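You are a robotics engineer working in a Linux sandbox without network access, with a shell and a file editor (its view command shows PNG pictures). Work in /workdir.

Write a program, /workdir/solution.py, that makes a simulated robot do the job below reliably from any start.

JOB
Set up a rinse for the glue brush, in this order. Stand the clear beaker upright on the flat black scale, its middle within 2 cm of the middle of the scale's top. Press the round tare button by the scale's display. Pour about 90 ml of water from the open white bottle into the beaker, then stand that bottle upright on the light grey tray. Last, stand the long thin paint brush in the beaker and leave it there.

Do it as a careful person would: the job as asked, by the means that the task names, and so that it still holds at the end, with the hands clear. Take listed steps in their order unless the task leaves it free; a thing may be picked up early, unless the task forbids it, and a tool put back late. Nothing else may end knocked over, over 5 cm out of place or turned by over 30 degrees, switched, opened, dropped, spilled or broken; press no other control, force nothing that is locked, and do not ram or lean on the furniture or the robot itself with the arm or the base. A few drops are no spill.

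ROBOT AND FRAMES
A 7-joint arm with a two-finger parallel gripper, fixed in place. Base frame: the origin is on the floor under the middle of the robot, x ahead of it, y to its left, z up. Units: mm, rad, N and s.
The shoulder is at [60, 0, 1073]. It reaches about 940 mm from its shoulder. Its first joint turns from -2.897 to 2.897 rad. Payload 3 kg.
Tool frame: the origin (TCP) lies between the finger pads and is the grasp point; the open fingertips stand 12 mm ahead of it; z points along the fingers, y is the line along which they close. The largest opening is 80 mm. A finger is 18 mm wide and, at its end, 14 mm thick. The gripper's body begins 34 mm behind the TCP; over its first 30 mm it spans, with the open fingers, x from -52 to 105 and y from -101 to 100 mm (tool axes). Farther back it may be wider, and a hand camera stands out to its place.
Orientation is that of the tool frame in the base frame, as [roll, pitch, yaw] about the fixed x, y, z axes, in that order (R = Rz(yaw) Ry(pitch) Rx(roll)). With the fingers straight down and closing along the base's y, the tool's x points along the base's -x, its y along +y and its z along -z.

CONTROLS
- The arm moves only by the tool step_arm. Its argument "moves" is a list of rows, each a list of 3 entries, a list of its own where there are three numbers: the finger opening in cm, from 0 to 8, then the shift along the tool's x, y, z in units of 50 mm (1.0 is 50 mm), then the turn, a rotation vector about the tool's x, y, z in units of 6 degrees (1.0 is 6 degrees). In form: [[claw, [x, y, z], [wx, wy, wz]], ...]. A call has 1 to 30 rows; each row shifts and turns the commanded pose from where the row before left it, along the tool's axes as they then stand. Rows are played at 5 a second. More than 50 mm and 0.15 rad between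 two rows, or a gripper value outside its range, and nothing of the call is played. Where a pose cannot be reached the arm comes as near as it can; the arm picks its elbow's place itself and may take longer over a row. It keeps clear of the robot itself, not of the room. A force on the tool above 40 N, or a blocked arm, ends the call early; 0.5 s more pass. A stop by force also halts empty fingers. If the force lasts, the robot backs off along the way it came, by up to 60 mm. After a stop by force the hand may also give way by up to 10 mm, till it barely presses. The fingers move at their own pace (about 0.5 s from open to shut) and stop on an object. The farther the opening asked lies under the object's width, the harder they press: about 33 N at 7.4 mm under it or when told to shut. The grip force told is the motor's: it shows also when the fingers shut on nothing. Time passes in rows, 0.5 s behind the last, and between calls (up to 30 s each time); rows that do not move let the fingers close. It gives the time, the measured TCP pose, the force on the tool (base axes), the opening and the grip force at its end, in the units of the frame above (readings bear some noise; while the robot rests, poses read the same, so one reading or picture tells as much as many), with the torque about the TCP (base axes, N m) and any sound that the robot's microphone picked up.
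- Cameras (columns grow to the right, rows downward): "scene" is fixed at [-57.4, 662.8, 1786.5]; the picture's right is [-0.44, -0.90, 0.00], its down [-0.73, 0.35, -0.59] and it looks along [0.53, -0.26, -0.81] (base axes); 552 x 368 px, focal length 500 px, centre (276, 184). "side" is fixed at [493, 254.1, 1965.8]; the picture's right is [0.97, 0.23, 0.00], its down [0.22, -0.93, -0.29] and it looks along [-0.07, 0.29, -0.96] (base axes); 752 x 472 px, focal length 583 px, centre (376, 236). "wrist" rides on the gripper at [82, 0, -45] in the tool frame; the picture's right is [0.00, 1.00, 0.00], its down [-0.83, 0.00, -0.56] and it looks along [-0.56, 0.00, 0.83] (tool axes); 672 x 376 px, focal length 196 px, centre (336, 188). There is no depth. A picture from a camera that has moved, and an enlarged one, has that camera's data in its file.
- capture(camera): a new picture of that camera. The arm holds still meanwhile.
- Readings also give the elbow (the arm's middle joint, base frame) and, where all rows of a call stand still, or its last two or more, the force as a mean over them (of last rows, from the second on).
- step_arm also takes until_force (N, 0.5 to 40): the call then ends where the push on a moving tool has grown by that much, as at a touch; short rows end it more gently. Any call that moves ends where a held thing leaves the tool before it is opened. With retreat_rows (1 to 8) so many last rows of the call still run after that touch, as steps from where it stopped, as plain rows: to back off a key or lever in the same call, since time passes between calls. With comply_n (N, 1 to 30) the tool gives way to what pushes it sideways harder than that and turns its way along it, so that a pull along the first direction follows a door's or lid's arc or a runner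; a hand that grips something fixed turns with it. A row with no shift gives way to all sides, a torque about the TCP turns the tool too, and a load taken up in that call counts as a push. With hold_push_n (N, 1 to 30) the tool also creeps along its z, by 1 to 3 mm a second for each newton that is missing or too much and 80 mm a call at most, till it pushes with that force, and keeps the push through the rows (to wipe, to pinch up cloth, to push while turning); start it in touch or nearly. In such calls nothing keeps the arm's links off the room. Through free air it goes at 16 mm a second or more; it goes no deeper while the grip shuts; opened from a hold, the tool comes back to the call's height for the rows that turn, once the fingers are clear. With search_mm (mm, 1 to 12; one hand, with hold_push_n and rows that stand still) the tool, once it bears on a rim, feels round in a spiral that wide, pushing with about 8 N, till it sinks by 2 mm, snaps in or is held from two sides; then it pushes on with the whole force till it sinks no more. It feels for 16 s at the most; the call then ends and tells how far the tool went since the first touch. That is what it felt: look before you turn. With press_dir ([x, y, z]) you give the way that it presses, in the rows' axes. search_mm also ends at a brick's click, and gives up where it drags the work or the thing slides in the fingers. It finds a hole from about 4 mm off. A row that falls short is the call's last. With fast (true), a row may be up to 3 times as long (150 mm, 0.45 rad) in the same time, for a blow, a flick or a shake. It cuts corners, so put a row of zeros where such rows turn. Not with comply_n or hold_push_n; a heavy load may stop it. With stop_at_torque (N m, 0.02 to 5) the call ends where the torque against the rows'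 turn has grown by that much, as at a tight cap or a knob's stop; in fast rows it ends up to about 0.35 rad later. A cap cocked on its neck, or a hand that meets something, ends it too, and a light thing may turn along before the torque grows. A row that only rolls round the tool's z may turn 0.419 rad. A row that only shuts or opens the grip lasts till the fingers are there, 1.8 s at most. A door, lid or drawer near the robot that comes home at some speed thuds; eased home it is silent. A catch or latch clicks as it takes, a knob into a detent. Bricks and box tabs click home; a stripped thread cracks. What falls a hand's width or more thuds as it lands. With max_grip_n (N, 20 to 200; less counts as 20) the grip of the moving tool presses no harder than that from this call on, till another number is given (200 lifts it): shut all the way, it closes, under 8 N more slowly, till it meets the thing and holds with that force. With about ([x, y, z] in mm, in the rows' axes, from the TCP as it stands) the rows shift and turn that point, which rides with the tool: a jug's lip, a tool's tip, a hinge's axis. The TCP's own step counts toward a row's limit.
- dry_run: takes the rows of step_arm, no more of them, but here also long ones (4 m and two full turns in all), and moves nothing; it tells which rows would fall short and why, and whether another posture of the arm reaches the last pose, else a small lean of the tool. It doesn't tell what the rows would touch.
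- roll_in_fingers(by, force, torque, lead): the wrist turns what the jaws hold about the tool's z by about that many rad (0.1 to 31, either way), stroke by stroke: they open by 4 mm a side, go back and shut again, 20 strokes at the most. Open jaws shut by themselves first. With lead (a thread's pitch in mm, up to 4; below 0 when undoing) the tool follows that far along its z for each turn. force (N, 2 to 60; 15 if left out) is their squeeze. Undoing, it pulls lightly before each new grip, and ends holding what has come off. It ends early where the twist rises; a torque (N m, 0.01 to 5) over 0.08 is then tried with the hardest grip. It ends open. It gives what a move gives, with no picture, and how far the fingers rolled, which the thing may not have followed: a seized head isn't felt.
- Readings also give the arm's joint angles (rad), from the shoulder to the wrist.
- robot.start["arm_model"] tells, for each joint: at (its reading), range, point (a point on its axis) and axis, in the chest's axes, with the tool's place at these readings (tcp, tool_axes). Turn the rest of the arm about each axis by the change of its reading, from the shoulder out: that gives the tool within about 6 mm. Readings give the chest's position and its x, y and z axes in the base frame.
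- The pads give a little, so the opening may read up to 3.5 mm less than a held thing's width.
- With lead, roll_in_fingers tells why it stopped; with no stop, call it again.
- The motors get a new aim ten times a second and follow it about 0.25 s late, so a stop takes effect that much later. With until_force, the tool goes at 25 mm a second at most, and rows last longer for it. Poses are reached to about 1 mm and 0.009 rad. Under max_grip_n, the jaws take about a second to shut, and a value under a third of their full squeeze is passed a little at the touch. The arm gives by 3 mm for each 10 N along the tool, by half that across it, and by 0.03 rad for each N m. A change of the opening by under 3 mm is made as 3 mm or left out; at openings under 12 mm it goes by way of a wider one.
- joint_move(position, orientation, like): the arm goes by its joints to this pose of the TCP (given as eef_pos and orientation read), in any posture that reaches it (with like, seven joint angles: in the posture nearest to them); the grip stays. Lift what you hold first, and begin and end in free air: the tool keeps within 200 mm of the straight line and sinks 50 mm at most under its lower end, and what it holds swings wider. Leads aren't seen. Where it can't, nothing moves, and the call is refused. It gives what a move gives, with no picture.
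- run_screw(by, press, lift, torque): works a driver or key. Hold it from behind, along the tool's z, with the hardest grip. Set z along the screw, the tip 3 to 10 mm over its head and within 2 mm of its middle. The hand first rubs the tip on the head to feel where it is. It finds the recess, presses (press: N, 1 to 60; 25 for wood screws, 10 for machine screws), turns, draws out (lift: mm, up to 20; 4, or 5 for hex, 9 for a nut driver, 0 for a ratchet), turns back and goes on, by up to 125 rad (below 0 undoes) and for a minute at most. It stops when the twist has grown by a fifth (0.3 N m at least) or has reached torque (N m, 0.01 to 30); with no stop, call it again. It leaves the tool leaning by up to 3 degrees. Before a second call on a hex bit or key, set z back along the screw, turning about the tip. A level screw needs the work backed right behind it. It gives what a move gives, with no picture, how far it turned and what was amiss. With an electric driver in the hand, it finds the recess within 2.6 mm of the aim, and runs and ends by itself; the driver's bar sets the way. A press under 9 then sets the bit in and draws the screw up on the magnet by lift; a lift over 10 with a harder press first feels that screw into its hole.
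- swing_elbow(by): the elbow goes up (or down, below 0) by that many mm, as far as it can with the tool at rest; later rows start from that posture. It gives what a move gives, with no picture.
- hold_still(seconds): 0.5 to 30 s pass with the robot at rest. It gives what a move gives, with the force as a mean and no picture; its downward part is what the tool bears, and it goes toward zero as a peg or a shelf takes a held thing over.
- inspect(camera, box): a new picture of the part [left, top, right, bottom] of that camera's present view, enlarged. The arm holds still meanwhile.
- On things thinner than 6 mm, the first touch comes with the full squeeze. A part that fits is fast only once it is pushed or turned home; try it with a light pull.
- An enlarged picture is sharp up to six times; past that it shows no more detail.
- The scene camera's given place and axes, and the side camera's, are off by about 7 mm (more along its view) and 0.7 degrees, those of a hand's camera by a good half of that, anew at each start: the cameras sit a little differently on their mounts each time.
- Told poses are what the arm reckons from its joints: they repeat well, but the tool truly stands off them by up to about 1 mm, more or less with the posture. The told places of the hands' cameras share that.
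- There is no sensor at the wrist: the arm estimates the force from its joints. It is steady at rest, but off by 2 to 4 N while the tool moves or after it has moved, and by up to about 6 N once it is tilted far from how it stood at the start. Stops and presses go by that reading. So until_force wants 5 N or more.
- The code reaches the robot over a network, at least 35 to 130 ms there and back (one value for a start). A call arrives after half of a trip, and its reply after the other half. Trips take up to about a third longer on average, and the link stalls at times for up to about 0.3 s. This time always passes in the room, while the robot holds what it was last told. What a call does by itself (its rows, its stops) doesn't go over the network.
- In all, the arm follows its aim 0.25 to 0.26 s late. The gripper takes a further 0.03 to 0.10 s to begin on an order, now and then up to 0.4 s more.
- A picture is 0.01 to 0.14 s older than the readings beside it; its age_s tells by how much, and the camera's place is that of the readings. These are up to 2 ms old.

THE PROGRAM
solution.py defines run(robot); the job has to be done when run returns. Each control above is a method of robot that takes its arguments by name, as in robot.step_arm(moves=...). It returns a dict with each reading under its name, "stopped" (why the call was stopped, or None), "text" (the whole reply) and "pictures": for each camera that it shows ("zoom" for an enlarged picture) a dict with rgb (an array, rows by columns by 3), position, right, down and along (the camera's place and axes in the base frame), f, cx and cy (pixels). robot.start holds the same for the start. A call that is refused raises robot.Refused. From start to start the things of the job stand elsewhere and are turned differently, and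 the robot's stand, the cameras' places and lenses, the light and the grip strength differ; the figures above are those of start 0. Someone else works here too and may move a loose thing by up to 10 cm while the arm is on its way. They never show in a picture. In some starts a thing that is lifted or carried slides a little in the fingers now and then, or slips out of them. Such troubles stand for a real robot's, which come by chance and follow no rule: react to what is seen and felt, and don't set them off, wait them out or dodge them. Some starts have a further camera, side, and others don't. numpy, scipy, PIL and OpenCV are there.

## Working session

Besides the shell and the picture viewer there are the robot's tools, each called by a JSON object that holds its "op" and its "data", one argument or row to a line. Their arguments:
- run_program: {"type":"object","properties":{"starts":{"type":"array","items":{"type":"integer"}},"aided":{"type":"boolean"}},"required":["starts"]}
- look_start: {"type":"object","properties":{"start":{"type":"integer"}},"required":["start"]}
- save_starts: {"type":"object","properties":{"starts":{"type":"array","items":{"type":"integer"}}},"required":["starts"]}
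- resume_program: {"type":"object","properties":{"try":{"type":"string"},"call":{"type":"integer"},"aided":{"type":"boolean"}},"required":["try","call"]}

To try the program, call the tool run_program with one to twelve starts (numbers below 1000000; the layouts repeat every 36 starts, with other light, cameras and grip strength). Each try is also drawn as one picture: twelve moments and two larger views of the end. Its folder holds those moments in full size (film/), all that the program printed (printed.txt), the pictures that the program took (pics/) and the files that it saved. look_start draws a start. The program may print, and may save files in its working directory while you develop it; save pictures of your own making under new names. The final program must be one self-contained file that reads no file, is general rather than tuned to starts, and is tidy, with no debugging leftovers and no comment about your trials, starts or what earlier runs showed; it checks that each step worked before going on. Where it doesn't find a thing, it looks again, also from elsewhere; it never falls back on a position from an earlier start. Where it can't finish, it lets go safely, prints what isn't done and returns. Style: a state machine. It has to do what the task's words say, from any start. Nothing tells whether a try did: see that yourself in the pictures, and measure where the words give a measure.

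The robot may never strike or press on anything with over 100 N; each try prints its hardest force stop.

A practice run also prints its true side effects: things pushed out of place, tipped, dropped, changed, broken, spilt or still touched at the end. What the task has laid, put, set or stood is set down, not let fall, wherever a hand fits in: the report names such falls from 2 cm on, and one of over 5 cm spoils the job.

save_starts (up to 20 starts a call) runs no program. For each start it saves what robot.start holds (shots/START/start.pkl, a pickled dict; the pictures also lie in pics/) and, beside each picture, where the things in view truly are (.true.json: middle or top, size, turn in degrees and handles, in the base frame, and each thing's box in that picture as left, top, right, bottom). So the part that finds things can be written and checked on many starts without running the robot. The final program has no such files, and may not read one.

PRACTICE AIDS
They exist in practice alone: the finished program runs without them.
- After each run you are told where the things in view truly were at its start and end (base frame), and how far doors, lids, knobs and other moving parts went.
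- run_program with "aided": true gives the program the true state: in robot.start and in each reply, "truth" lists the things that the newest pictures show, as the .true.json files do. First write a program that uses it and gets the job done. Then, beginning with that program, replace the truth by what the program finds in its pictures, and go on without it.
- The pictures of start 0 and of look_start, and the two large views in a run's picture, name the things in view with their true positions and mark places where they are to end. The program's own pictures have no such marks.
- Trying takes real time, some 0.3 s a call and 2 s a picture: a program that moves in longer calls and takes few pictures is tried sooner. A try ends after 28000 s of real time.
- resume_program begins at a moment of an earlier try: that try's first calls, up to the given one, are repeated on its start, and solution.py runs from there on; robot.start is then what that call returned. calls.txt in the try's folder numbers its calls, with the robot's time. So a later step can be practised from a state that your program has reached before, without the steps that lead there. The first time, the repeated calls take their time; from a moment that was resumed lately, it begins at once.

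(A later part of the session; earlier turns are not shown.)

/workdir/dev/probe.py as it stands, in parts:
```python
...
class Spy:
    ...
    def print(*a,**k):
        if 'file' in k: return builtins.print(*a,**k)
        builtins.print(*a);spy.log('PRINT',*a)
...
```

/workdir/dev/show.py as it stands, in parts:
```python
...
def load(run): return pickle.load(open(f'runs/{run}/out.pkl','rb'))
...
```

View /workdir/dev/out.png

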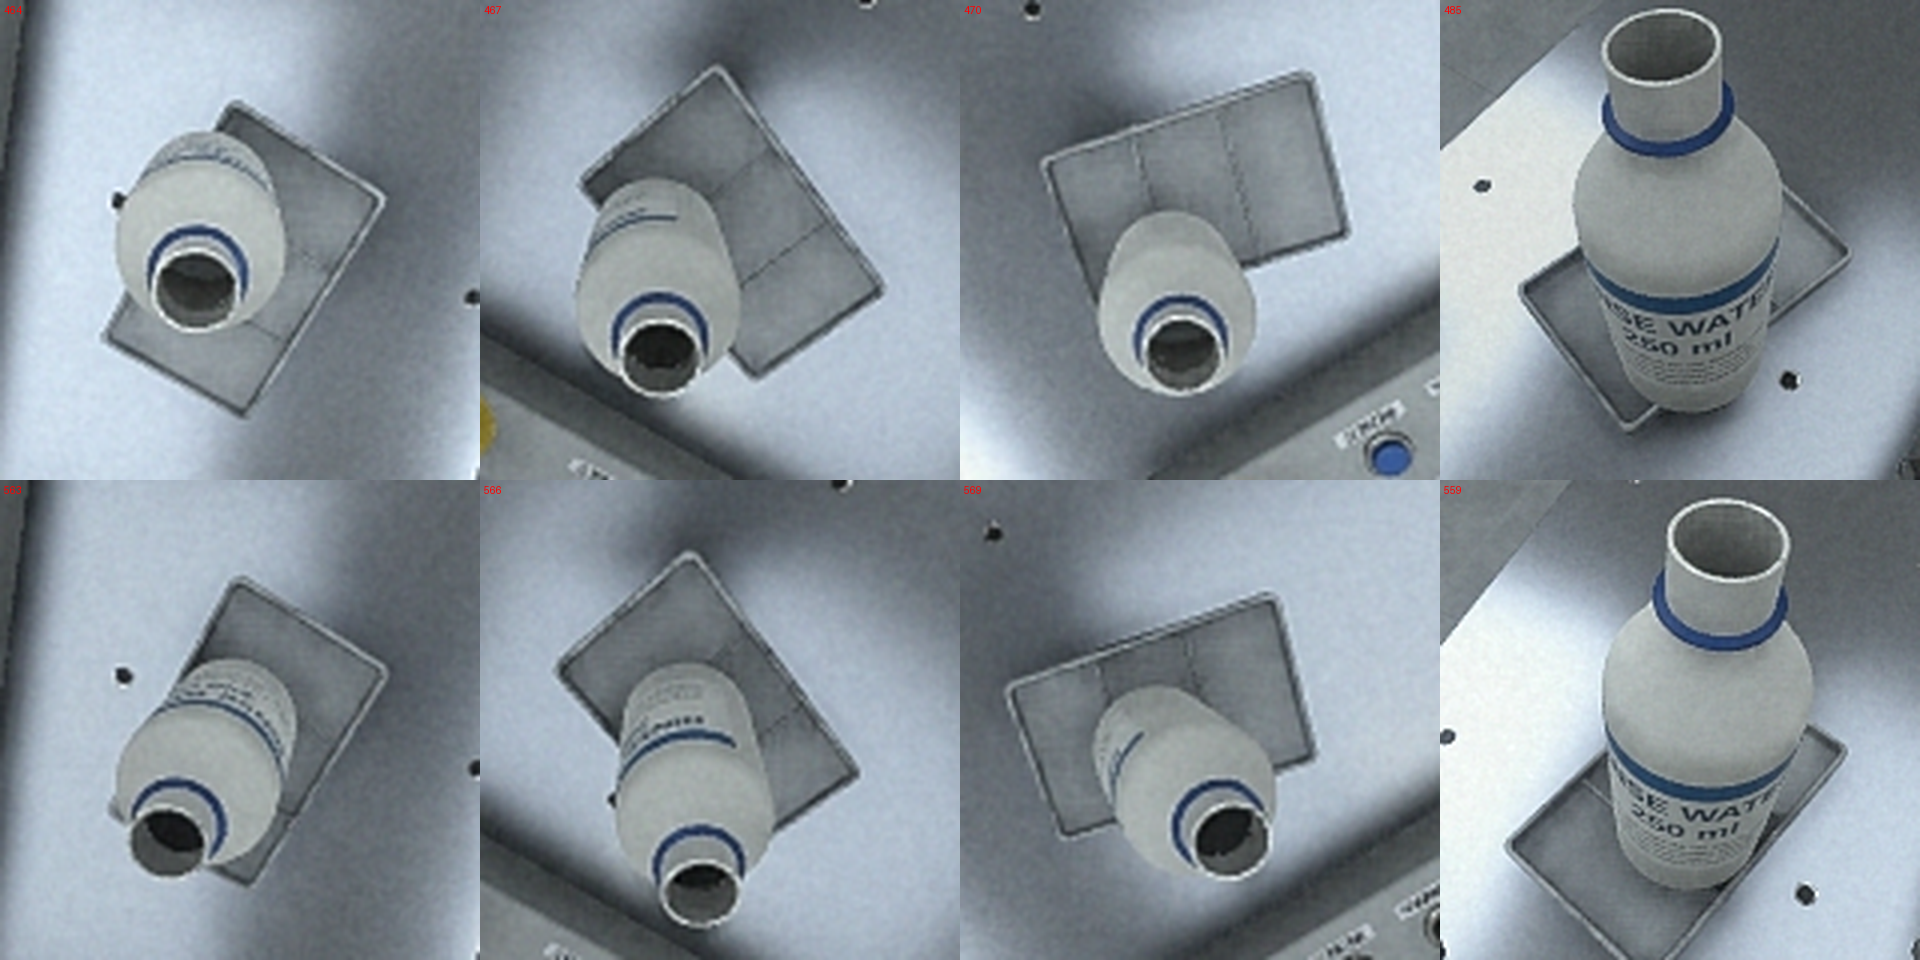

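```bash
cd /workdir && awk '$2>270 && $2<372 {printf "%s %s %s; ", $1,$2,$4}' runs/026_start552472/calls.txt; echo; cat runs/026_start552472/pics/464_wrist.json; ls runs/026_start552472/pics | grep png | awk -F_ '$1>280 && $1<420' | tr '\n' ' '
```

```text
272 271.4 step_arm; 273 271.5 inspect; 274 273.9 step_arm; 275 274.9 hold_still; 276 274.9 capture; 277 275.1 inspect; 278 275.1 inspect; 279 277.5 step_arm; 280 277.6 inspect; 281 280.1 step_arm; 282 281.2 hold_still; 283 281.2 capture; 284 281.3 inspect; 285 281.4 inspect; 286 283.8 step_arm; 287 283.9 inspect; 288 286.4 step_arm; 289 287.5 hold_still; 290 287.5 capture; 291 287.6 inspect; 292 287.7 inspect; 293 290.1 step_arm; 294 290.1 inspect; 295 292.5 step_arm; 296 293.6 hold_still; 297 293.6 capture; 298 293.7 inspect; 299 293.8 inspect; 300 296.2 step_arm; 301 296.2 inspect; 302 298.6 step_arm; 303 298.7 capture; 304 298.8 inspect; 305 298.9 inspect; 306 301.4 step_arm; 307 301.5 inspect; 308 303.9 step_arm; 309 303.9 capture; 310 304.0 inspect; 311 304.1 inspect; 312 306.5 step_arm; 313 306.5 inspect; 314 306.6 inspect; 315 308.0 step_arm; 316 308.0 inspect; 317 308.1 inspect; 318 308.9 step_arm; 319 310.4 hold_still; 320 310.5 inspect; 321 313.5 step_arm; 322 314.8 step_arm; 323 314.9 capture; 324 316.2 step_arm; 325 316.3 capture; 326 317.6 step_arm; 327 317.6 capture; 328 319.1 step_arm; 329 319.1 capture; 330 320.4 step_arm; 331 320.5 capture; 332 321.8 step_arm; 333 321.9 capture; 334 323.1 step_arm; 335 323.2 capture; 336 324.5 step_arm; 337 324.6 capture; 338 325.9 step_arm; 339 325.9 capture; 340 327.2 step_arm; 341 327.2 capture; 342 328.4 step_arm; 343 328.4 capture; 344 334.1 step_arm; 345 335.2 step_arm; 346 337.0 step_arm; 347 337.0 capture; 348 339.1 step_arm; 349 342.9 joint_move; 350 343.8 step_arm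; 351 343.8 capture; 352 345.7 step_arm; 353 345.7 capture; 354 349.2 step_arm; 355 349.3 capture; 356 352.1 step_arm; 357 352.2 capture; 358 354.0 step_arm; 359 355.3 step_arm; 360 355.3 capture; 361 356.4 step_arm; 362 356.5 capture; 363 361.8 step_arm; 364 362.9 step_arm; 365 364.7 step_arm; 366 364.7 capture; 367 366.8 step_arm; 
{"position": [219.1, 536.5, 1282.0], "right": [-0.4985, -0.8669, -0.002], "down": [-0.8179, 0.4697, 0.3324], "along": [-0.2873, 0.1673, -0.9431], "f": 196.0, "cx": 336.0, "cy": 188.0, "age_s": 0.018}283_wrist.png 284_zoom.png 285_zoom.png 287_zoom.png 290_wrist.png 291_zoom.png 292_zoom.png 294_zoom.png 298_wrist.png 299_zoom.png 300_zoom.png 302_zoom.png 305_wrist.png 306_zoom.png 307_zoom.png 309_zoom.png 312_wrist.png 313_zoom.png 314_zoom.png 317_zoom.png 320_wrist.png 321_zoom.png 322_zoom.png 324_zoom.png 327_wrist.png 328_zoom.png 329_zoom.png 331_zoom.png 333_wrist.png 334_zoom.png 336_zoom.png 338_zoom.png 340_wrist.png 341_zoom.png 342_zoom.png 344_zoom.png 345_zoom.png 347_zoom.png 348_zoom.png 351_zoom.png 355_wrist.png 357_wrist.png 359_wrist.png 361_wrist.png 363_wrist.png 365_wrist.png 367_wrist.png 369_wrist.png 371_wrist.png 373_wrist.png 375_wrist.png 380_wrist.png 384_wrist.png 386_wrist.png 388_wrist.png 391_wrist.png 394_wrist.png 396_wrist.png 400_wrist.png 405_wrist.png 407_wrist.png 409_wrist.png 411_wrist.png 414_wrist.png 416_wrist.png 418_wrist.png 
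```

{"op": "save_starts", "data": {
  "starts": [552472]
}}

```text
shots/552472: start.pkl, pics/000_scene.true.json, pics/000_wrist.true.json, pics/000_side.true.json
```

```bash
cd /workdir && cat src/a_head.py src/b_things.py src/e1_view.py
```

```text
"""Set up a rinse for the glue brush.

A state machine stands the beaker on the scale, tares it, pours 90 ml from the
bottle by the scale's display, stands the bottle on the tray and leans the brush
in the beaker.  Things are found by matching their outlines in the hand camera's
pictures; every motion is first played through on a model of the arm and bench.

Units are mm, rad, N and g.  Poses are 4 x 4 matrices in the base frame, often in
batches.  A thing's frame lies in the middle of its foot, with z up.
"""
from collections import Counter, defaultdict
from contextlib import suppress
from dataclasses import dataclass, replace
from functools import cached_property, partial
from itertools import combinations

import cv2
import numpy as np
from numpy.linalg import inv
from scipy import fft
from scipy.optimize import least_squares
from scipy.spatial.distance import cdist
from scipy.spatial.transform import Rotation

deg = np.radians
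X, Y, Z = np.eye(3)

BENCH_Z = 900.0
WANTED_GRAMS = 90.0
OPEN, SHUT = 80.0, 0.0
FAR = 500.0


class Trouble(Exception):
    """A step didn't work out."""


class Swivelled(Trouble):
    """The held thing has turned between the fingers."""


class Moved(Trouble):
    """A thing isn't where it was."""

    def __init__(self, name):
        super().__init__(f"the {name} isn't where it was")
        self.name = name


# ------------------------------------------------------------------ geometry

def shift(offset):
    """Poses that only shift."""
    offset = np.asarray(offset, float)
    pose = np.zeros(offset.shape[:-1] + (4, 4)) + np.eye(4)
    pose[..., :3, 3] = offset
    return pose


def spin(vector):
    """Poses that only turn, by these rotation vectors."""
    vector = np.asarray(vector, float)
    pose = shift(np.zeros(vector.shape))
    matrices = Rotation.from_rotvec(vector.reshape(-1, 3)).as_matrix()
    pose[..., :3, :3] = matrices.reshape(vector.shape + (3,))
    return pose


def turn(axis, angle):
    return spin(np.multiply.outer(angle, axis))


def slide(axis, length):
    return shift(np.multiply.outer(length, axis))


def raised(poses, mm):
    return slide(Z, mm) @ poses


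def backed(poses, mm):
    return poses @ slide(Z, -np.asarray(mm))


def place_of(pose):
    return pose[..., :3, 3]


def yaw_of(pose):
    return np.arctan2(pose[..., 1, 0], pose[..., 0, 0])


def tilt_of(pose):
    return np.arccos(np.clip(pose[..., 2, 2], -1, 1))


def apply(pose, points):
    """Points (M x 3) of the pose's own frame, in the frame that it is given in."""
    return np.asarray(points, float) @ np.swapaxes(pose[..., :3, :3], -1, -2) + pose[..., None, :3, 3]


def rotation_between(start, end):
    """The rotation vector, in start's axes, that leads to end."""
    relative = np.swapaxes(start[..., :3, :3], -1, -2) @ end[..., :3, :3]
    return Rotation.from_matrix(relative.reshape(-1, 3, 3)).as_rotvec().reshape(relative.shape[:-1])


def between(start, end, mm, rad):
    """Poses on the straight way from start to end, in steps no longer than given."""
    way, vector = place_of(end) - place_of(start), rotation_between(start, end)
    count = int(np.ceil(max(1.0, length(way).max() / mm, length(vector).max() / rad)))
    return [shift(way * k / count) @ start @ spin(vector * k / count) for k in range(1, count + 1)]


def length(vectors):
    return np.linalg.norm(vectors, axis=-1)


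def unit(vectors):
    return vectors / np.maximum(length(vectors), 1e-9)[..., None]


def grid(*ranges):
    """All combinations of the values, as one flat array for each range."""
    return [axis.ravel() for axis in np.meshgrid(*ranges, indexing="ij")]


def turns(stop, step):
    return deg(np.arange(0, stop, step))


def hand_axes(heading, tilt):
    """The tool with its camera on the side of heading, and its fingers tilted that way from straight down."""
    return turn(Z, heading) @ turn(Y, -np.asarray(tilt)) @ turn(X, np.pi)


# ------------------------------------------------------- what the things are like

BEAKER_HEIGHT, BEAKER_RADIUS = 75.0, 27.5
BOTTLE_HEIGHT, NECK_RADIUS = 148.0, 12.0
BRUSH_HALF, BRUSH_AXIS = 112.5, 5.0
SCALE_TOP, TRAY_FLOOR = 18.0, 7.0
COLUMN_RADIUS = 130.0
BENCH_FRONT, BENCH_END = -297.0, 664.0    # its edges, along its own y and x
TARE_BUTTON = np.array([55.0, -86.0, 21.0])
DISPLAY_MIDDLE = np.array([0.0, -86.0, 18.3])

# The opening that takes a thing, and its width between the fingers.
OPENINGS = {"beaker": 76.0, "bottle": OPEN, "brush": 40.0}
WIDTHS = {"beaker": 58.0, "bottle": 58.0, "brush": 6.0}

# The beaker on its side, seen from the spot under its middle.
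ON_ITS_SIDE = shift([-BEAKER_HEIGHT / 2, 0, BEAKER_RADIUS]) @ turn(Y, deg(88))

# Upright prisms to keep clear of: x, y, half length, half width, rounding, top.
# The bench's frame lies under the stop button of its control panel.
SOLIDS = {
    "beaker": [(0, 0, 0, 0, 30, 75)],
    "bottle": [(0, 0, 0, 0, 30, 115), (0, 0, 0, 0, 17, 148)],
    "scale": [(0, 0, 67, 92, 18, 19)],
    "tray": [(0, 0, 64, 39, 4, 11)],
    "brush": [(0, 0, 108, 0, 5, 10)],
    "bench": [(-107, 55, 154, 85, 0, 46), (-109, 60, 120, 0, 18, 63), (-155, 5, 76, 0, 12, 54),
              (0, 0, 0, 0, 19, 71), (212, 206, 96, 86, 0, 111), (212, 172, 45, 0, 18, 128),
              (212, 118, 80, 6, 0, 58), (211, 100, 31, 12, 8, 49),
              (-40, 265, 140, 55, 0, 115), (546, -218, 0, 0, 17, 17),
              (150, 600, 600, 260, 0, 260), (-700, 350, 410, 330, 0, 330)],
}

FLAT, ROUND = ("scale", "tray", "brush"), ("beaker", "bottle")

# Balls that stand for a thing while it is held: x, y, z, radius.
FOOT_RING = [(np.cos(a), np.sin(a)) for a in deg(np.arange(0, 360, 45))]
BALLS = {
    "beaker": np.array([(22 * c, 22 * s, z, 7) for c, s in FOOT_RING for z in (7, 68)] + [(0, 0, 37, 29)]),
    "bottle": np.array([(23 * c, 23 * s, 7, 7) for c, s in FOOT_RING]
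                       + [(0, 0, z, 30) for z in (30, 50, 70, 85, 97)]
                       + [(0, 0, 114, 20), (0, 0, 130, 15.5), (0, 0, 141, 13.5)]),
    "brush": np.array([(x, 0, BRUSH_AXIS, 5) for x in np.linspace(-108, 108, 13)]),
}

HAND_BALLS = np.array(
    [(0, y, z, 21) for y in np.linspace(-80, 80, 7) for z in (-55, -92)]
    + [(x, y, -40, 6) for x in (-14, 14) for y in np.linspace(-94, 94, 9)]
    + [(-40, y, z, 14) for y in (-6, 6) for z in (-55, -70)]
    + [(90, 0, -68, 25), (55, 0, -86, 10), (0, 0, -138, 47), (-50, -50, -130, 27), (0, 85, -115, 20)])


def finger_balls(opening):
    return np.array([(x, side * (opening / 2 + y), z, radius) for side in (-1, 1)
                     for x, y, z, radius in ((-3, 7, 5, 7.5), (3, 7, 5, 7.5), (0, 9, -8, 9), (0, 17, -24, 11))])


def moved_balls(pose, balls):
    centres = apply(pose, balls[:, :3])
    return np.concatenate([centres, np.broadcast_to(balls[:, 3:], centres.shape[:-1] + (1,))], -1)


def lowest(balls):
    return (balls[..., 2] - balls[..., 3]).min(-1)


def gap_to_solids(balls, poses):
    """The least distance from each set of balls (N x M x 4) to the solids of the named things."""
    balls = balls.astype(np.float32)
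    gap = np.full(len(balls), FAR)
    for name, pose in poses.items():
        local = apply(inv(pose), balls[..., :3]).astype(np.float32)
        for x, y, half_x, half_y, rounding, top in SOLIDS[name]:
            aside = np.hypot(np.maximum(abs(local[..., 0] - x) - half_x, 0),
                             np.maximum(abs(local[..., 1] - y) - half_y, 0)) - rounding
            distance = np.hypot(np.maximum(aside, 0), np.maximum(local[..., 2] - top, 0))
            gap = np.minimum(gap, (distance - balls[..., 3]).min(1))
    return gap


# ------------------------------------------------------------------ pictures

@dataclass
class View:
    """A picture with the pose of its camera, whose z looks ahead."""
    rgb: np.ndarray
    focal: float
    centre: np.ndarray
    pose: np.ndarray
    screens: tuple = ()     # convex bodies that hide a part of it, as sets of points
    claimed: tuple = ()     # edges that belong to known things, as sets of points with their tangents

    @staticmethod
    def of(picture, screens=()):
        pose = shift(picture["position"])
        pose[:3, :3] = np.transpose([picture["right"], picture["down"], picture["along"]])
        return View(picture["rgb"], picture["f"], np.array([picture["cx"], picture["cy"]]), pose, screens)

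    def corrected(self, correction):
        return replace(self, pose=self.pose @ correction)

    def behind(self, points):
        return replace(self, screens=(*self.screens, points))

    @cached_property
    def half(self):
        rgb = cv2.resize(self.rgb, None, fx=0.5, fy=0.5, interpolation=cv2.INTER_AREA)
        return replace(self, rgb=rgb, focal=self.focal / 2, centre=self.centre / 2)

    def reduced(self, points, mm):
        """The view, reduced till so many mm at the nearest of the points span only a few pixels."""
        span = self.focal * mm / length(points - place_of(self.pose)).min()
        return self.half.reduced(points, mm) if span > 3 and len(self.rgb) > 60 else self

    def pixels(self, points):
        """Where the points show, as complex numbers: column + row * 1j."""
        local = (points - place_of(self.pose)) @ self.pose[:3, :3]
        spots = self.centre + self.focal * local[..., :2] / np.maximum(local[..., 2:], 1e-3)
        return np.clip(spots[..., 0], -1e4, 1e4) + 1j * np.clip(spots[..., 1], -1e4, 1e4)

    @staticmethod
    def sample(image, pixels):
        """The image's values at a 2D array of pixels; zero outside."""
        return cv2.remap(image, (pixels.real - 0.5).astype(np.float32), (pixels.imag - 0.5).astype(np.float32),
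                         cv2.INTER_LINEAR)

    @cached_property
    def clear(self):
        """One where the picture is neither hidden nor claimed, else zero."""
        mask = np.zeros(self.rgb.shape[:2], np.float32)
        mask[1:-1, 1:-1] = 1
        for points in self.screens:
            cv2.fillConvexPoly(mask, cv2.convexHull(as_pairs(self.pixels(points)).astype(np.int32)), 0)
        for edges in self.claimed:
            dashes = self.pixels(edges[:, None, :3] + edges[:, None, 3:] * [[-5], [5]])
            cv2.polylines(mask, list(as_pairs(dashes).astype(np.int32)), False, 0, 2)
        return cv2.erode(mask, np.ones((3, 3)))

    @cached_property
    def cues(self):
        """Per pixel: crisp edges, as a vector at twice their normal's angle, then brightness and warmth of colour."""
        colour = cv2.GaussianBlur(np.log(self.rgb + np.float32(25)), None, 0.7)
        slopes = cv2.Sobel(colour, -1, 1, 0) + 1j * cv2.Sobel(colour, -1, 0, 1)
        tensor = cv2.GaussianBlur(as_pairs((slopes ** 2).sum(2)), None, 0.7)
        power = length(tensor)[..., None] + 1e-9
        edges = tensor / power * np.log1p(np.sqrt(power / (4 * np.median(power) + 0.003)))
        tints = np.dstack([colour.mean(2), colour[..., 0] - colour[..., 2]])
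        return np.dstack([edges - cv2.GaussianBlur(edges, None, 3.0),
                          tints - cv2.GaussianBlur(tints, None, 20.0)]).astype(np.float32)

    def read(self, pixels):
        """The edges and the tints at the pixels, both as complex numbers, and whether they are in sight."""
        cues, clear = self.sample(self.cues, pixels).view(np.complex64), self.sample(self.clear, pixels)
        return cues[..., 0] * clear, cues[..., 1] * clear, clear

    def match(self, poses, edges):
        """How well edges show at the points (with their tangents) in each pose, and whether they are in sight."""
        pixels = self.pixels(apply(poses, edges[..., :3]))
        along = self.pixels(apply(poses, edges[..., :3] + edges[..., 3:])) - pixels
        found, _, clear = self.read(pixels)
        return np.tanh(-(found * np.exp(-2j * np.angle(along))).real), clear


def as_pairs(numbers):
    return np.stack([numbers.real, numbers.imag], -1)


def hand_screens(tool, opening):
    """The corners of the blocks that make up the fingers and the palm."""
    blocks = [np.transpose(grid((-20, 20), (-101, 101), (-34, -40)))]
    for side in (-1, 1):
        for (inner, outer, z), (back_inner, back_outer, back_z) in (((0, 13, 12), (0, 15, -8)),
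                                                                    ((5, 16, -4), (10, 28, -34))):
            blocks.append([(x, side * (opening / 2 + y), depth) for x in (-10, 10)
                           for y, depth in ((inner, z), (outer, z), (back_inner, back_z), (back_outer, back_z))])
    return tuple(apply(tool, corners) for corners in blocks)


def level_grid(centre, size, cell, height):
    """A square grid of points at this height, with x along its rows."""
    ticks = cell * (np.arange(size) - size // 2)
    return np.dstack(np.broadcast_arrays(centre[0] + ticks, centre[1] + ticks[:, None], height)).astype(np.float32)


def landmarks(view, centre):
    """Small marks on the bench, seen as from above: their places, rays in the camera's frame and descriptors."""
    points = level_grid(centre, 920, 1.3, BENCH_Z + 30)
    pixels = view.pixels(points)
    plan = view.sample(cv2.cvtColor(view.rgb, cv2.COLOR_RGB2GRAY), pixels)
    sift = cv2.SIFT_create(contrastThreshold=0.025)
    marks = sift.detect(plan, view.sample(view.clear, pixels).astype(np.uint8))
    upright = {mark.pt: cv2.KeyPoint(*mark.pt, mark.size, 0, 0, mark.octave) for mark in marks if mark.size < 12}
    if len(upright) < 5:
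        return None
    marks, descriptors = sift.compute(plan, list(upright.values()))
    places = points[0, 0] + 1.3 * np.array([(mark.pt[0] - 0.25, mark.pt[1] - 0.25, 0) for mark in marks])
    return places, unit(apply(inv(view.pose), places)), descriptors


def calibrate(views, centre):
    """How the hand camera truly sits against its told pose, so that the rays to marks seen twice meet."""
    seen = [(view, *marks) for view in views if (marks := landmarks(view, centre))]
    pairs = []
    for (a, a_places, a_rays, a_looks), (b, b_places, b_rays, b_looks) in combinations(seen, 2):
        unlike = cdist(a_looks, b_looks)
        unlike[cdist(a_places, b_places) > 130] = 1e3
        other, (best, second) = unlike.argmin(1), np.partition(unlike, 1)[:, :2].T
        sure = (unlike.argmin(0)[other] == np.arange(len(other))) & (best < 0.8 * second) & (best < 300)
        pairs.append((a.pose, a_rays[sure], b.pose, b_rays[other[sure]]))
    if sum(len(pair[1]) for pair in pairs) < 30:
        return np.eye(4)

    def correction(values):
        return shift(values[:3]) @ spin(values[3:])

    def misses(values):
        found = []
        for a, a_rays, b, b_rays in pairs:
            a, b = a @ correction(values), b @ correction(values)
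            base = unit(place_of(b) - place_of(a))
            a_rays, b_rays = a_rays @ a[:3, :3].T, b_rays @ b[:3, :3].T
            found.append(np.cross(a_rays, b_rays) @ base
                         / np.hypot(length(np.cross(a_rays, base)), length(np.cross(b_rays, base))))
        return np.concatenate(found)

    values, spread = np.zeros(6), np.array([4, 4, 8, 0.008, 0.008, 0.008])
    for noise in (0.03, 0.015, 0.008, 0.004, 0.002, 0.002, 0.002):
        weights = 1 / np.hypot(noise, misses(values))
        values = least_squares(lambda v: np.r_[misses(v) * weights, v / spread], values, x_scale=spread).x
    return correction(values)
```

```bash
cd /workdir && cat src/e2_match.py src/e4_eye.py src/f_ways.py
```

```text
# ------------------------------------------------------------ finding things

SKIN_POINTS = 48    # round a turned body


def loop(x, y, half_x, half_y, rounding, z, spacing):
    """Points round a level rectangle with rounded corners, and the tangents there."""
    angles = np.linspace(0, 2 * np.pi, 240, endpoint=False) + 1e-3
    corners = np.c_[x + half_x * np.sign(np.cos(angles)), y + half_y * np.sign(np.sin(angles))]
    path = (corners + max(rounding, 1e-3) * np.c_[np.cos(angles), np.sin(angles)]) @ [1, 1j]
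    path = np.append(path, path[0])
    along = np.append(0, np.cumsum(abs(np.diff(path))))
    marks = np.arange(spacing / 2, along[-1], spacing)
    points, ahead = np.interp(marks, along, path), np.interp(marks + 0.01, along, path)
    return np.c_[as_pairs(points), np.full(len(marks), z), unit(as_pairs(ahead - points)), 0 * marks]


def ring(radius, z, spacing):
    return loop(0, 0, 0, 0, radius, z, spacing)


def line(start, end, count):
    """Points on a straight edge, and the tangents there."""
    return np.c_[np.linspace(start, end, count), np.tile(unit(np.subtract(end, start)), (count, 1))]


def skin(profile, spacing):
    """Points on a turned body with this (height, radius) profile, and the normals there."""
    heights, radii = np.transpose(profile)
    z, angles = grid(np.arange(heights[0] + spacing / 2, heights[-1], spacing), turns(360, 360 / SKIN_POINTS))
    slope = np.interp(z + 0.5, heights, radii) - np.interp(z - 0.5, heights, radii)
    outward = np.c_[np.cos(angles), np.sin(angles)]
    return np.c_[outward * np.interp(z, heights, radii)[:, None], z, unit(np.c_[outward, -slope])]


def posed(pose, points):
    """Points with a direction at each, of the pose's own frame."""
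    return np.c_[apply(pose, points[:, :3]), points[:, 3:] @ pose[:3, :3].T]


@dataclass
class Shape:
    """What a thing looks like."""
    needed: float               # the score that a match must reach
    yaws: np.ndarray            # the turns that it can be told apart in
    edges: list                 # in pieces that lie at about one height each
    skin: np.ndarray = None     # a turned body, whose outline depends on the view
    sides: tuple = ()           # that outline from straight above, if it is lying
    stripes: tuple = ()         # points, and the tint (brightness + warmth * 1j) by which they stand out along y

    @cached_property
    def points(self):
        return np.vstack([*self.edges, *self.sides])[:, :3]

    @cached_property
    def hull(self):
        return np.vstack([self.points, self.skin[:, :3]])

    def outline(self, eye):
        """Points and tangents of the edges that show from this place in the thing's frame."""
        if self.skin is None:
            return np.vstack(self.edges)
        sight = unit(self.skin[:, :3] - eye)
        slant = (sight * self.skin[:, 3:]).sum(1).reshape(-1, SKIN_POINTS)
        slant = slant + np.roll(slant, 1, 1)
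        grazing = (slant * np.roll(slant, -1, 1) < 0).ravel()
        return np.vstack([*self.edges, np.c_[self.skin[:, :3], np.cross(self.skin[:, 3:], sight)][grazing]])


BEAKER_RINGS = [ring(28.7, BEAKER_HEIGHT, 2.5), ring(26, 2, 4)]
BEAKER_SKIN = skin([(3, 26), (73, 28.5)], 3)
BOTTLE_SKIN = skin([(0, 29), (96, 29), (106, 26.5), (129, 13)], 4)
BRUSH_SKIN = skin([(-112, 1.3), (-70, 2.6), (0, 3.4), (25, 4.2), (52, 3.3), (84, 2.7), (92, 3.2), (112, 0.5)], 5)
NO_MATCH = (np.eye(4), 0.0)
STRIPE_SIDES = np.array([[0, -8, 0], [0, 8, 0]])

SHAPES = {
    "bench": Shape(0.27, turns(360, 2),     # known by its control panel and its oven
                   [loop(-107.5, 55.5, 152.5, 83.5, 0, 45, 14), ring(25, 45, 8),
                    loop(-164, 114.5, 75, 17.5, 0, 45, 8), loop(10.5, 58.5, 27.5, 27.5, 0, 45, 8),
                    loop(212, 206, 95, 85, 0, 110, 10), loop(166.5, 171.5, 27.5, 27.5, 0, 110, 10)]),
    "scale": Shape(0.3, turns(360, 3), [loop(0, 0, 66.5, 91.5, 18, 16, 8), loop(0, -86.5, 30, 12, 0, 18, 3),
                                        loop(55, -86, 0, 0, 9, 21, 5)]),
    "tray": Shape(0.2, turns(180, 4), [loop(0, 0, 64.5, 39.5, 3, 9.5, 4), loop(0, 0, 22.5, 38, 0, 4, 7)]),
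    "bottle": Shape(0.2, turns(1, 1), [ring(11.4, BOTTLE_HEIGHT, 2), ring(15.2, 130, 5)], BOTTLE_SKIN),
    "brush": Shape(0.15, turns(360, 2), [line([x, -1.5, 7], [x, 1.5, 7], 5) for x in (53, 84.5)],
                   posed(slide(Z, BRUSH_AXIS) @ turn(Y, np.pi / 2), BRUSH_SKIN),
                   [line([-80, y, BRUSH_AXIS], [50, y, BRUSH_AXIS], 23) for y in (-3.4, 3.4)],
                   [(np.linspace([-100, 0, 5], [50, 0, 5], 31), -1), (np.linspace([86, 0, 5], [107, 0, 5], 12), 1j)]),
    "beaker": Shape(0.2, turns(1, 1), BEAKER_RINGS, BEAKER_SKIN),
    "fallen beaker": Shape(0.2, turns(360, 6),
                           [arc for edge in BEAKER_RINGS
                            for arc in np.array_split(np.roll(posed(ON_ITS_SIDE, edge), len(edge) // 8, 0), 4)],
                           posed(ON_ITS_SIDE, BEAKER_SKIN),
                           [line([-34, 27 * side, 28], [35, 29.5 * side, 30], 24) for side in (-1, 1)]),
}


def weight_of(counts, views):
    """What sums over so many sightings are divided by: a little more, so that a glimpse counts for less."""
    return np.maximum(counts, 0.6) + 0.15 * len(views)


def outline_in(view, shape, pose):
    return shape.outline(place_of(inv(pose) @ view.pose))


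def scores_of(shape, poses, views):
    """How well the shape matches the views in each of the poses, which are close to each other."""
    sums, counts = np.zeros((2, 1 + len(shape.stripes), len(poses)))
    for view in views:
        match, clear = view.match(poses, outline_in(view, shape, poses[len(poses) // 2]))
        sums[0] += match.mean(1)
        counts[0] += clear.mean(1)
        for part, (points, tint) in enumerate(shape.stripes, 1):
            (_, middle, clear), *sides = [view.read(view.pixels(apply(poses, points + side)))
                                          for side in (0, *STRIPE_SIDES)]
            contrast = np.min([((middle - side[1]) * np.conj(tint)).real for side in sides], 0)
            sums[part] += (0.4 * np.tanh(3 * contrast) * clear).mean(1)
            counts[part] += clear.mean(1)
    return (sums / weight_of(counts, views)).mean(0)


def in_sight(shape, pose, view):
    """Whether the view shows most of the shape in this pose."""
    return view.match(pose[None], outline_in(view, shape, pose))[1].mean() > 0.55


def fit(shape, pose, views):
    """Climbs, on the level, to the pose that matches best; also tells its score."""
    ticks = np.arange(-2, 3)
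    x, y, twist = grid(ticks, ticks, ticks if len(shape.yaws) > 1 else [0])
    views = [view.reduced(apply(pose, shape.points), 2) for view in views]
    for step in (2, 1, 0.5, 0.25):
        poses = shift(step * np.c_[x, y, 0 * x]) @ pose @ turn(Z, step * twist / 100)
        scores = scores_of(shape, poses, views) - 1e-6 * length(np.c_[x, y, twist])
        pose = poses[scores.argmax()]
    return pose, scores.max()


def differ(shape, pose, other, mm):
    """Whether the two poses put some part of the shape further apart than that."""
    return length(apply(pose, shape.points) - apply(other, shape.points)).max() > mm


def from_above(views, points):
    """The spectra of the views' mean edges and tints on a level grid, with the edges' angles as seen from above."""
    edge_sum, tint_sum, count = 0, 0, 0
    for view in views:
        pixels = view.pixels(points)
        edges, tints, clear = view.read(pixels)
        by_y, by_x = np.gradient(pixels)
        normal = np.exp(-0.5j * np.angle(edges))
        turned = np.exp(2j * np.arctan2((normal * by_y).real, (normal * by_x).real))
        edge_sum, tint_sum, count = edge_sum + np.tanh(abs(edges)) * turned, tint_sum + tints, count + clear
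    count = weight_of(count, views)
    return [fft.fft2((total / count).astype(np.complex64)) for total in (edge_sum, tint_sum)]


def stencil(shape):
    """The shape from above, in layers: for each height and cue (0 edges, 1 tints), points and their weights."""
    layers = defaultdict(list)
    for edge in (*shape.edges, *shape.sides):
        layers[round(edge[:, 2].mean()), 0].append((edge[:, :3], -(edge[:, 3] + 1j * edge[:, 4]) ** 2))
    for points, tint in shape.stripes:
        for side, share in zip((0, *STRIPE_SIDES), (40, -20, -20)):
            layers[round(points[0, 2]), 1].append((points + side, share * tint / len(points)))
    return layers


def candidates(shape, views, centre, reach):
    """The likely poses of the shape within reach of the centre and at its height, the likeliest first."""
    radius, layers = length(shape.points[:, :2]).max(), stencil(shape)
    cell = 3.0 if radius > 100 else 2.0
    size = fft.next_fast_len(int(2 * (reach + radius + 25) / cell))
    views = [view.reduced(centre[None], cell) for view in views]
    maps = {z: from_above(views, level_grid(centre, size, cell, centre[2] + z)) for z in {z for z, _ in layers}}
    best, best_yaw = np.full((size, size), -np.inf), np.zeros((size, size))
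    for yaw in shape.yaws:
        spectrum = 0
        for (z, cue), marks in layers.items():
            stamp = np.zeros((size, size), np.complex64)
            for points, weights in marks:
                columns, rows = np.round(apply(turn(Z, yaw), points)[:, :2] / cell).astype(int).T
                np.add.at(stamp, (rows, columns), weights * np.exp(2j * yaw * (cue == 0)))
            spectrum = spectrum + maps[z][cue] * fft.fft2(stamp).conj()
        scores = fft.ifft2(spectrum).real
        best_yaw[scores > best] = yaw
        best = np.maximum(best, scores)
    places = level_grid(centre, size, cell, centre[2])
    peaks = (best == cv2.dilate(best, np.ones((9, 9)))) & (abs(places - centre).max(2) <= reach)
    return (shift(places[peaks]) @ turn(Z, best_yaw[peaks]))[np.argsort(-best[peaks])[:500]]


def search(shape, views, centre, reach, allowed):
    """The shape's best allowed pose near the centre, and its score."""
    poses = candidates(shape, views, centre, reach)
    fits = [fit(shape, pose, views) for pose in poses[allowed(poses)][:10]]
    if fits and shape.sides:
        fits.append(fit(shape, max(fits, key=score_of)[0] @ turn(Z, np.pi), views))
    return max(fits, key=score_of, default=NO_MATCH)


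def score_of(match):
    return match[1]


# ------------------------------------------------------------------ looking

class Eye:
    """Takes the pictures."""

    def __init__(self, robot, hand):
        self.robot, self.hand = robot, hand
        self.views = {camera: View.of(picture) for camera, picture in robot.start["pictures"].items()}
        self.cameras = sorted(self.views)
        self.mount = inv(hand.pose) @ self.views["wrist"].pose
        self.correction = np.eye(4)

    def snap(self):
        """A view from the hand, with the camera's pose as it is told."""
        picture = self.robot.capture(camera="wrist")["pictures"]["wrist"]
        return View.of(picture, hand_screens(self.hand.pose, self.hand.width))

    def look(self):
        return self.snap().corrected(self.correction)

    def enlarge(self, camera, point, reach):
        """An enlarged view of what lies within reach of the point, or None if that is out of the picture."""
        view = self.views[camera]
        if camera == "wrist":
            view = replace(view, pose=self.hand.pose @ self.mount)
        size, spot = np.array(view.rgb.shape[1::-1]), as_pairs(view.pixels(point))
        if (spot < 0).any() or (spot > size).any():
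            return None
        half = size / 2 * np.clip(2 * reach * view.focal / length(point - place_of(view.pose)) / size[1], 1 / 6, 0.7)
        middle = np.clip(spot, half, size - half)
        box = np.r_[middle - half, middle + half].astype(int).tolist()
        zoom = View.of(self.robot.inspect(camera=camera, box=box)["pictures"]["zoom"])
        return zoom.corrected(self.correction) if camera == "wrist" else zoom

    def grams(self, scale):
        """What the display shows to the first camera that can read it, or None."""
        for camera in self.cameras:
            view = self.enlarge(camera, apply(scale, [DISPLAY_MIDDLE])[0], 55)
            grams = view and read_display(view, scale)
            if grams is not None:
                self.cameras.sort(key=lambda other: other != camera)
                return grams
        return None


# ---------------------------------------------------------- ways to do each step

TRAVEL_Z = 1210.0
STAND_OFF = 110.0
HEADINGS = turns(360, 10)
CARRY_HEIGHTS = BENCH_Z + np.array([38.0, 70.0, 105.0, 180.0])

POUR_TILTS = deg([0, 25, 50, 65, 80, 100])
LIP_HEIGHTS = [93, 88, 58, 32, 20, 21]      # over the beaker's rim, at these tilts
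LIP_SHORT = [80, 45, 12, 7, 6, 4]           # of the beaker's middle; the stream arcs forward
BRUSH_LEANS = deg([18, 25])                 # going in, and as it is let go


def aloft(planner, poses):
    """The poses, brought to where the arm can swing freely."""
    offset = (place_of(poses) - planner.arm.shoulder) * [1, 1, 0]
    high = poses.copy()
    high[..., :3, 3] = planner.arm.shoulder + unit(offset) * np.clip(length(offset), 400, 580)[..., None]
    high[..., 2, 3] = np.maximum(TRAVEL_Z, poses[..., 2, 3])
    return high


def carrying(name):
    return Leg(WIDTHS[name], name, carried=True)


def facing(place, tool):
    """The pose of a round thing, turned about its axis so that its x lies on the hand camera's side."""
    across = (inv(place) @ tool)[..., :2, 1]
    return place @ turn(Z, np.arctan2(across[..., 0], -across[..., 1]))


def beaker_grasps(beaker):
    """Grasps round the beaker under its rim, with the drawback of each; if it is lying, a little over its axis."""
    lying = tilt_of(beaker) > 1
    if lying:
        headings, tilts = grid([0.0, np.pi], deg([-32, -42, -52, 58, 68]))
    else:
        headings, tilts = grid(HEADINGS, deg([0, 15, -15, 30, -30, 42, -42]))
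    depths = np.minimum(34 / np.cos(tilts) - 29 * np.tan(abs(tilts)) - 6, 20)
    return raised(beaker @ slide(Z, BEAKER_HEIGHT - depths) @ hand_axes(headings, tilts), 5 * lying), abs(tilts)


def bottle_grasps(bottle):
    """Slanting grasps under the shoulder, from which the hand camera looks into the mouth."""
    return backed(bottle @ slide(Z, 83) @ hand_axes(HEADINGS, deg(60)), 3.5), 0 * HEADINGS


def brush_grasps(brush):
    """Grasps across the handle, best with the fingers slanting towards the bristles and the camera over them."""
    back, headings, tilts = grid([14.0, 38.0, 62.0, 80.0, 96.0], [0, np.pi], deg([55, 38, 25, 5, -20, -40]))
    heights = 1 + 12 * np.cos(tilts) + 9 * abs(np.sin(tilts))
    grasps = brush @ slide(X, -back) @ slide(Z, heights) @ hand_axes(headings, tilts)
    return grasps, back / 30 + headings / 2 + 2 * abs(tilts * np.cos(headings) - deg(25))


def tare_presses(scale):
    """Poses in which the lowest part of the shut fingertips just touches the tare button."""
    headings, tilts = grid(HEADINGS[::2], deg([0, 25, -25]))
    button = shift(apply(scale, [TARE_BUTTON])[0])
    return backed(button @ hand_axes(headings, tilts) @ slide(X, 8 * np.sign(tilts)), 12), 4 * abs(tilts)


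def reach_for(planner, joints, grasps, drawbacks, leg):
    """Routes from aloft, by way of a stand-off behind or above, to the grasps that leave room for the hand."""
    roomy = planner.gap(grasps, moved_balls(grasps, HAND_BALLS), leg) > 1
    if not roomy.any():
        raise Trouble(f"there is no room for the hand at the {leg.target}")
    grasps, drawbacks = grasps[roomy], drawbacks[roomy]
    routes, which = planner.from_anywhere(aloft(planner, backed(grasps, STAND_OFF)), joints)
    routes, above = routes.fork([0, 1])
    which = np.repeat(which, 2)
    near = raised(backed(grasps[which], STAND_OFF * (1 - above)), STAND_OFF * above)
    routes = routes.charged(drawbacks[which] + 0.3 * above).to(near, Leg(leg.opening)).to(grasps[which], leg)
    place = planner.places[leg.target]
    if leg.target in ROUND:
        place = facing(place, routes.last)
    return replace(routes, grips=inv(routes.last) @ place)


def take_off(routes, heights, leg):
    """The routes, led up to these heights, where the carried thing is then turned right side up."""
    routes = routes.charged((heights - CARRY_HEIGHTS[0]) / 25).lift(heights, leg)
    place, pivot = routes.places[:, -1], shift(place_of(routes.last))
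    upright = pivot @ spin(unit(np.cross(place[:, :3, 2], Z)) * tilt_of(place)[:, None]) @ inv(pivot) @ place
    return routes.carry([raised(upright, heights - upright[:, 2, 3])], leg)


def set_on(routes, name, spots):
    """Routes that carry the thing, as low as they can, to one of the spots, set it down there and draw back."""
    leg = carrying(name)
    headings = [0.0] if name == "brush" else HEADINGS[::2]
    routes, which, headings, heights = routes.fork(np.arange(len(spots)), headings, CARRY_HEIGHTS)
    places = spots[which] @ turn(Z, headings)
    routes = take_off(routes, heights, leg).carry([raised(places, heights - places[:, 2, 3])], leg)
    routes = routes.carry([places], leg.touching("top", *FLAT))
    return routes.to(backed(routes.last, STAND_OFF), Leg(OPENINGS[name], name, touches=("top", *FLAT)))


def pour_poses(beaker, heading, tilt):
    """The poses of the bottle, tilted towards heading with its lip over the beaker."""
    short, height = np.interp(tilt, POUR_TILTS, LIP_SHORT), np.interp(tilt, POUR_TILTS, LIP_HEIGHTS)
    lip = shift(place_of(beaker)) @ turn(Z, heading) @ slide(X, -short) @ slide(Z, BEAKER_HEIGHT + height)
    return lip @ turn(Y, tilt) @ shift([-NECK_RADIUS, 0, -BOTTLE_HEIGHT])


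def pour_from(routes, scale, beaker):
    """Routes that carry the bottle to the beaker and can tilt it there, best with the display in the camera's view."""
    leg = carrying("bottle")
    routes, headings, heights = routes.fork(HEADINGS, CARRY_HEIGHTS[:3])
    poses = [pour_poses(beaker, headings, tilt) for tilt in POUR_TILTS]
    routes = routes.charged(np.interp(np.sin(headings - yaw_of(scale)), [0.1, 0.5, 1], [4, 0.3, 0]))
    routes = take_off(routes, heights, leg).carry([raised(poses[0], heights - CARRY_HEIGHTS[0]), poses[0]], leg)
    tilted = routes.carry(poses[1:], leg.touching("beaker"))
    return replace(routes, gap=tilted.gap, effort=tilted.effort)


def brush_poses(beaker, heading, lean, drawn):
    """The brush's poses across the beaker's middle, bristles down and towards heading, drawn out by so much."""
    floor = 3.5
    middle = (BEAKER_HEIGHT + floor) / 2
    return (shift(place_of(beaker) + middle * Z) @ turn(Z, heading) @ turn(Y, np.pi / 2 - lean)
            @ slide(X, (middle - floor - 2) / np.cos(lean) - BRUSH_HALF - drawn) @ slide(Z, -BRUSH_AXIS))


def lean_in(routes, beaker):
    """Routes that bring the brush level over the beaker, turn it down, dip it in, lean it and draw back."""
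    leg = carrying("brush")
    routes, headings, heights = routes.fork(HEADINGS, CARRY_HEIGHTS[[1, 3]])
    over = shift(place_of(beaker)) @ turn(Z, headings) @ shift([-50, 0, BEAKER_HEIGHT + 65])
    over = raised(over, np.maximum(heights - over[:, 2, 3], 0))
    routes = take_off(routes, heights, leg).carry([over, brush_poses(beaker, headings, BRUSH_LEANS[0], 115)], leg)
    inside = [brush_poses(beaker, headings, lean, 0) for lean in BRUSH_LEANS]
    routes = routes.carry(inside, leg.touching("top", "beaker", "scale"))
    return routes.to(backed(routes.last, STAND_OFF), Leg(OPENINGS["brush"], "brush", touches=("beaker",)))


def plan_pick(planner, joints, name, grasps, errand):
    """The best route to a grasp of the thing from which its errand can be done."""
    place = planner.places[name]
    leg = Leg(OPENINGS[name], name, touches=("top", *FLAT) if place[2, 3] > BENCH_Z + 2 else ("top",))
    routes = reach_for(planner, joints, *grasps(place), leg).best(144)
    plans = []
    for start in range(0, len(routes), 24):
        errands = errand(routes[start:start + 24])
        if np.isfinite(errands.cost).any():
            plans.append(errands.best())
            if plans[-1].gap[0] > 12:
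                break
    if not plans:
        raise Trouble(f"there is no clear way to take the {name}")
    return min(plans, key=lambda plan: plan.cost[0])
```

```bash
cd /workdir && python - <<'E'
import json
for c in ('scene','side'):
    for t in json.load(open(f'shots/552472/pics/000_{c}.true.json')):
        if isinstance(t,dict) and any(k in t['name'] for k in('tray','bottle','beaker','scale','brush')): print(c,t['name'],t.get('centre'),t.get('yaw'),t.get('size'))
from PIL import Image, ImageDraw
d='runs/026_start552472/pics/'
names=['355','357','359','361','363','365','367','369','371','373','375','380']
S=Image.new('RGB',(3*672,4*376))
for i,n in enumerate(names):
    im=Image.open(d+n+'_wrist.png').convert('RGB')
    ImageDraw.Draw(im).text((4,4),n,fill=(255,0,0))
    S.paste(im,((i%3)*672,(i//3)*376))
S.save('dev/out.png')
E
```

```text
(no output)
```

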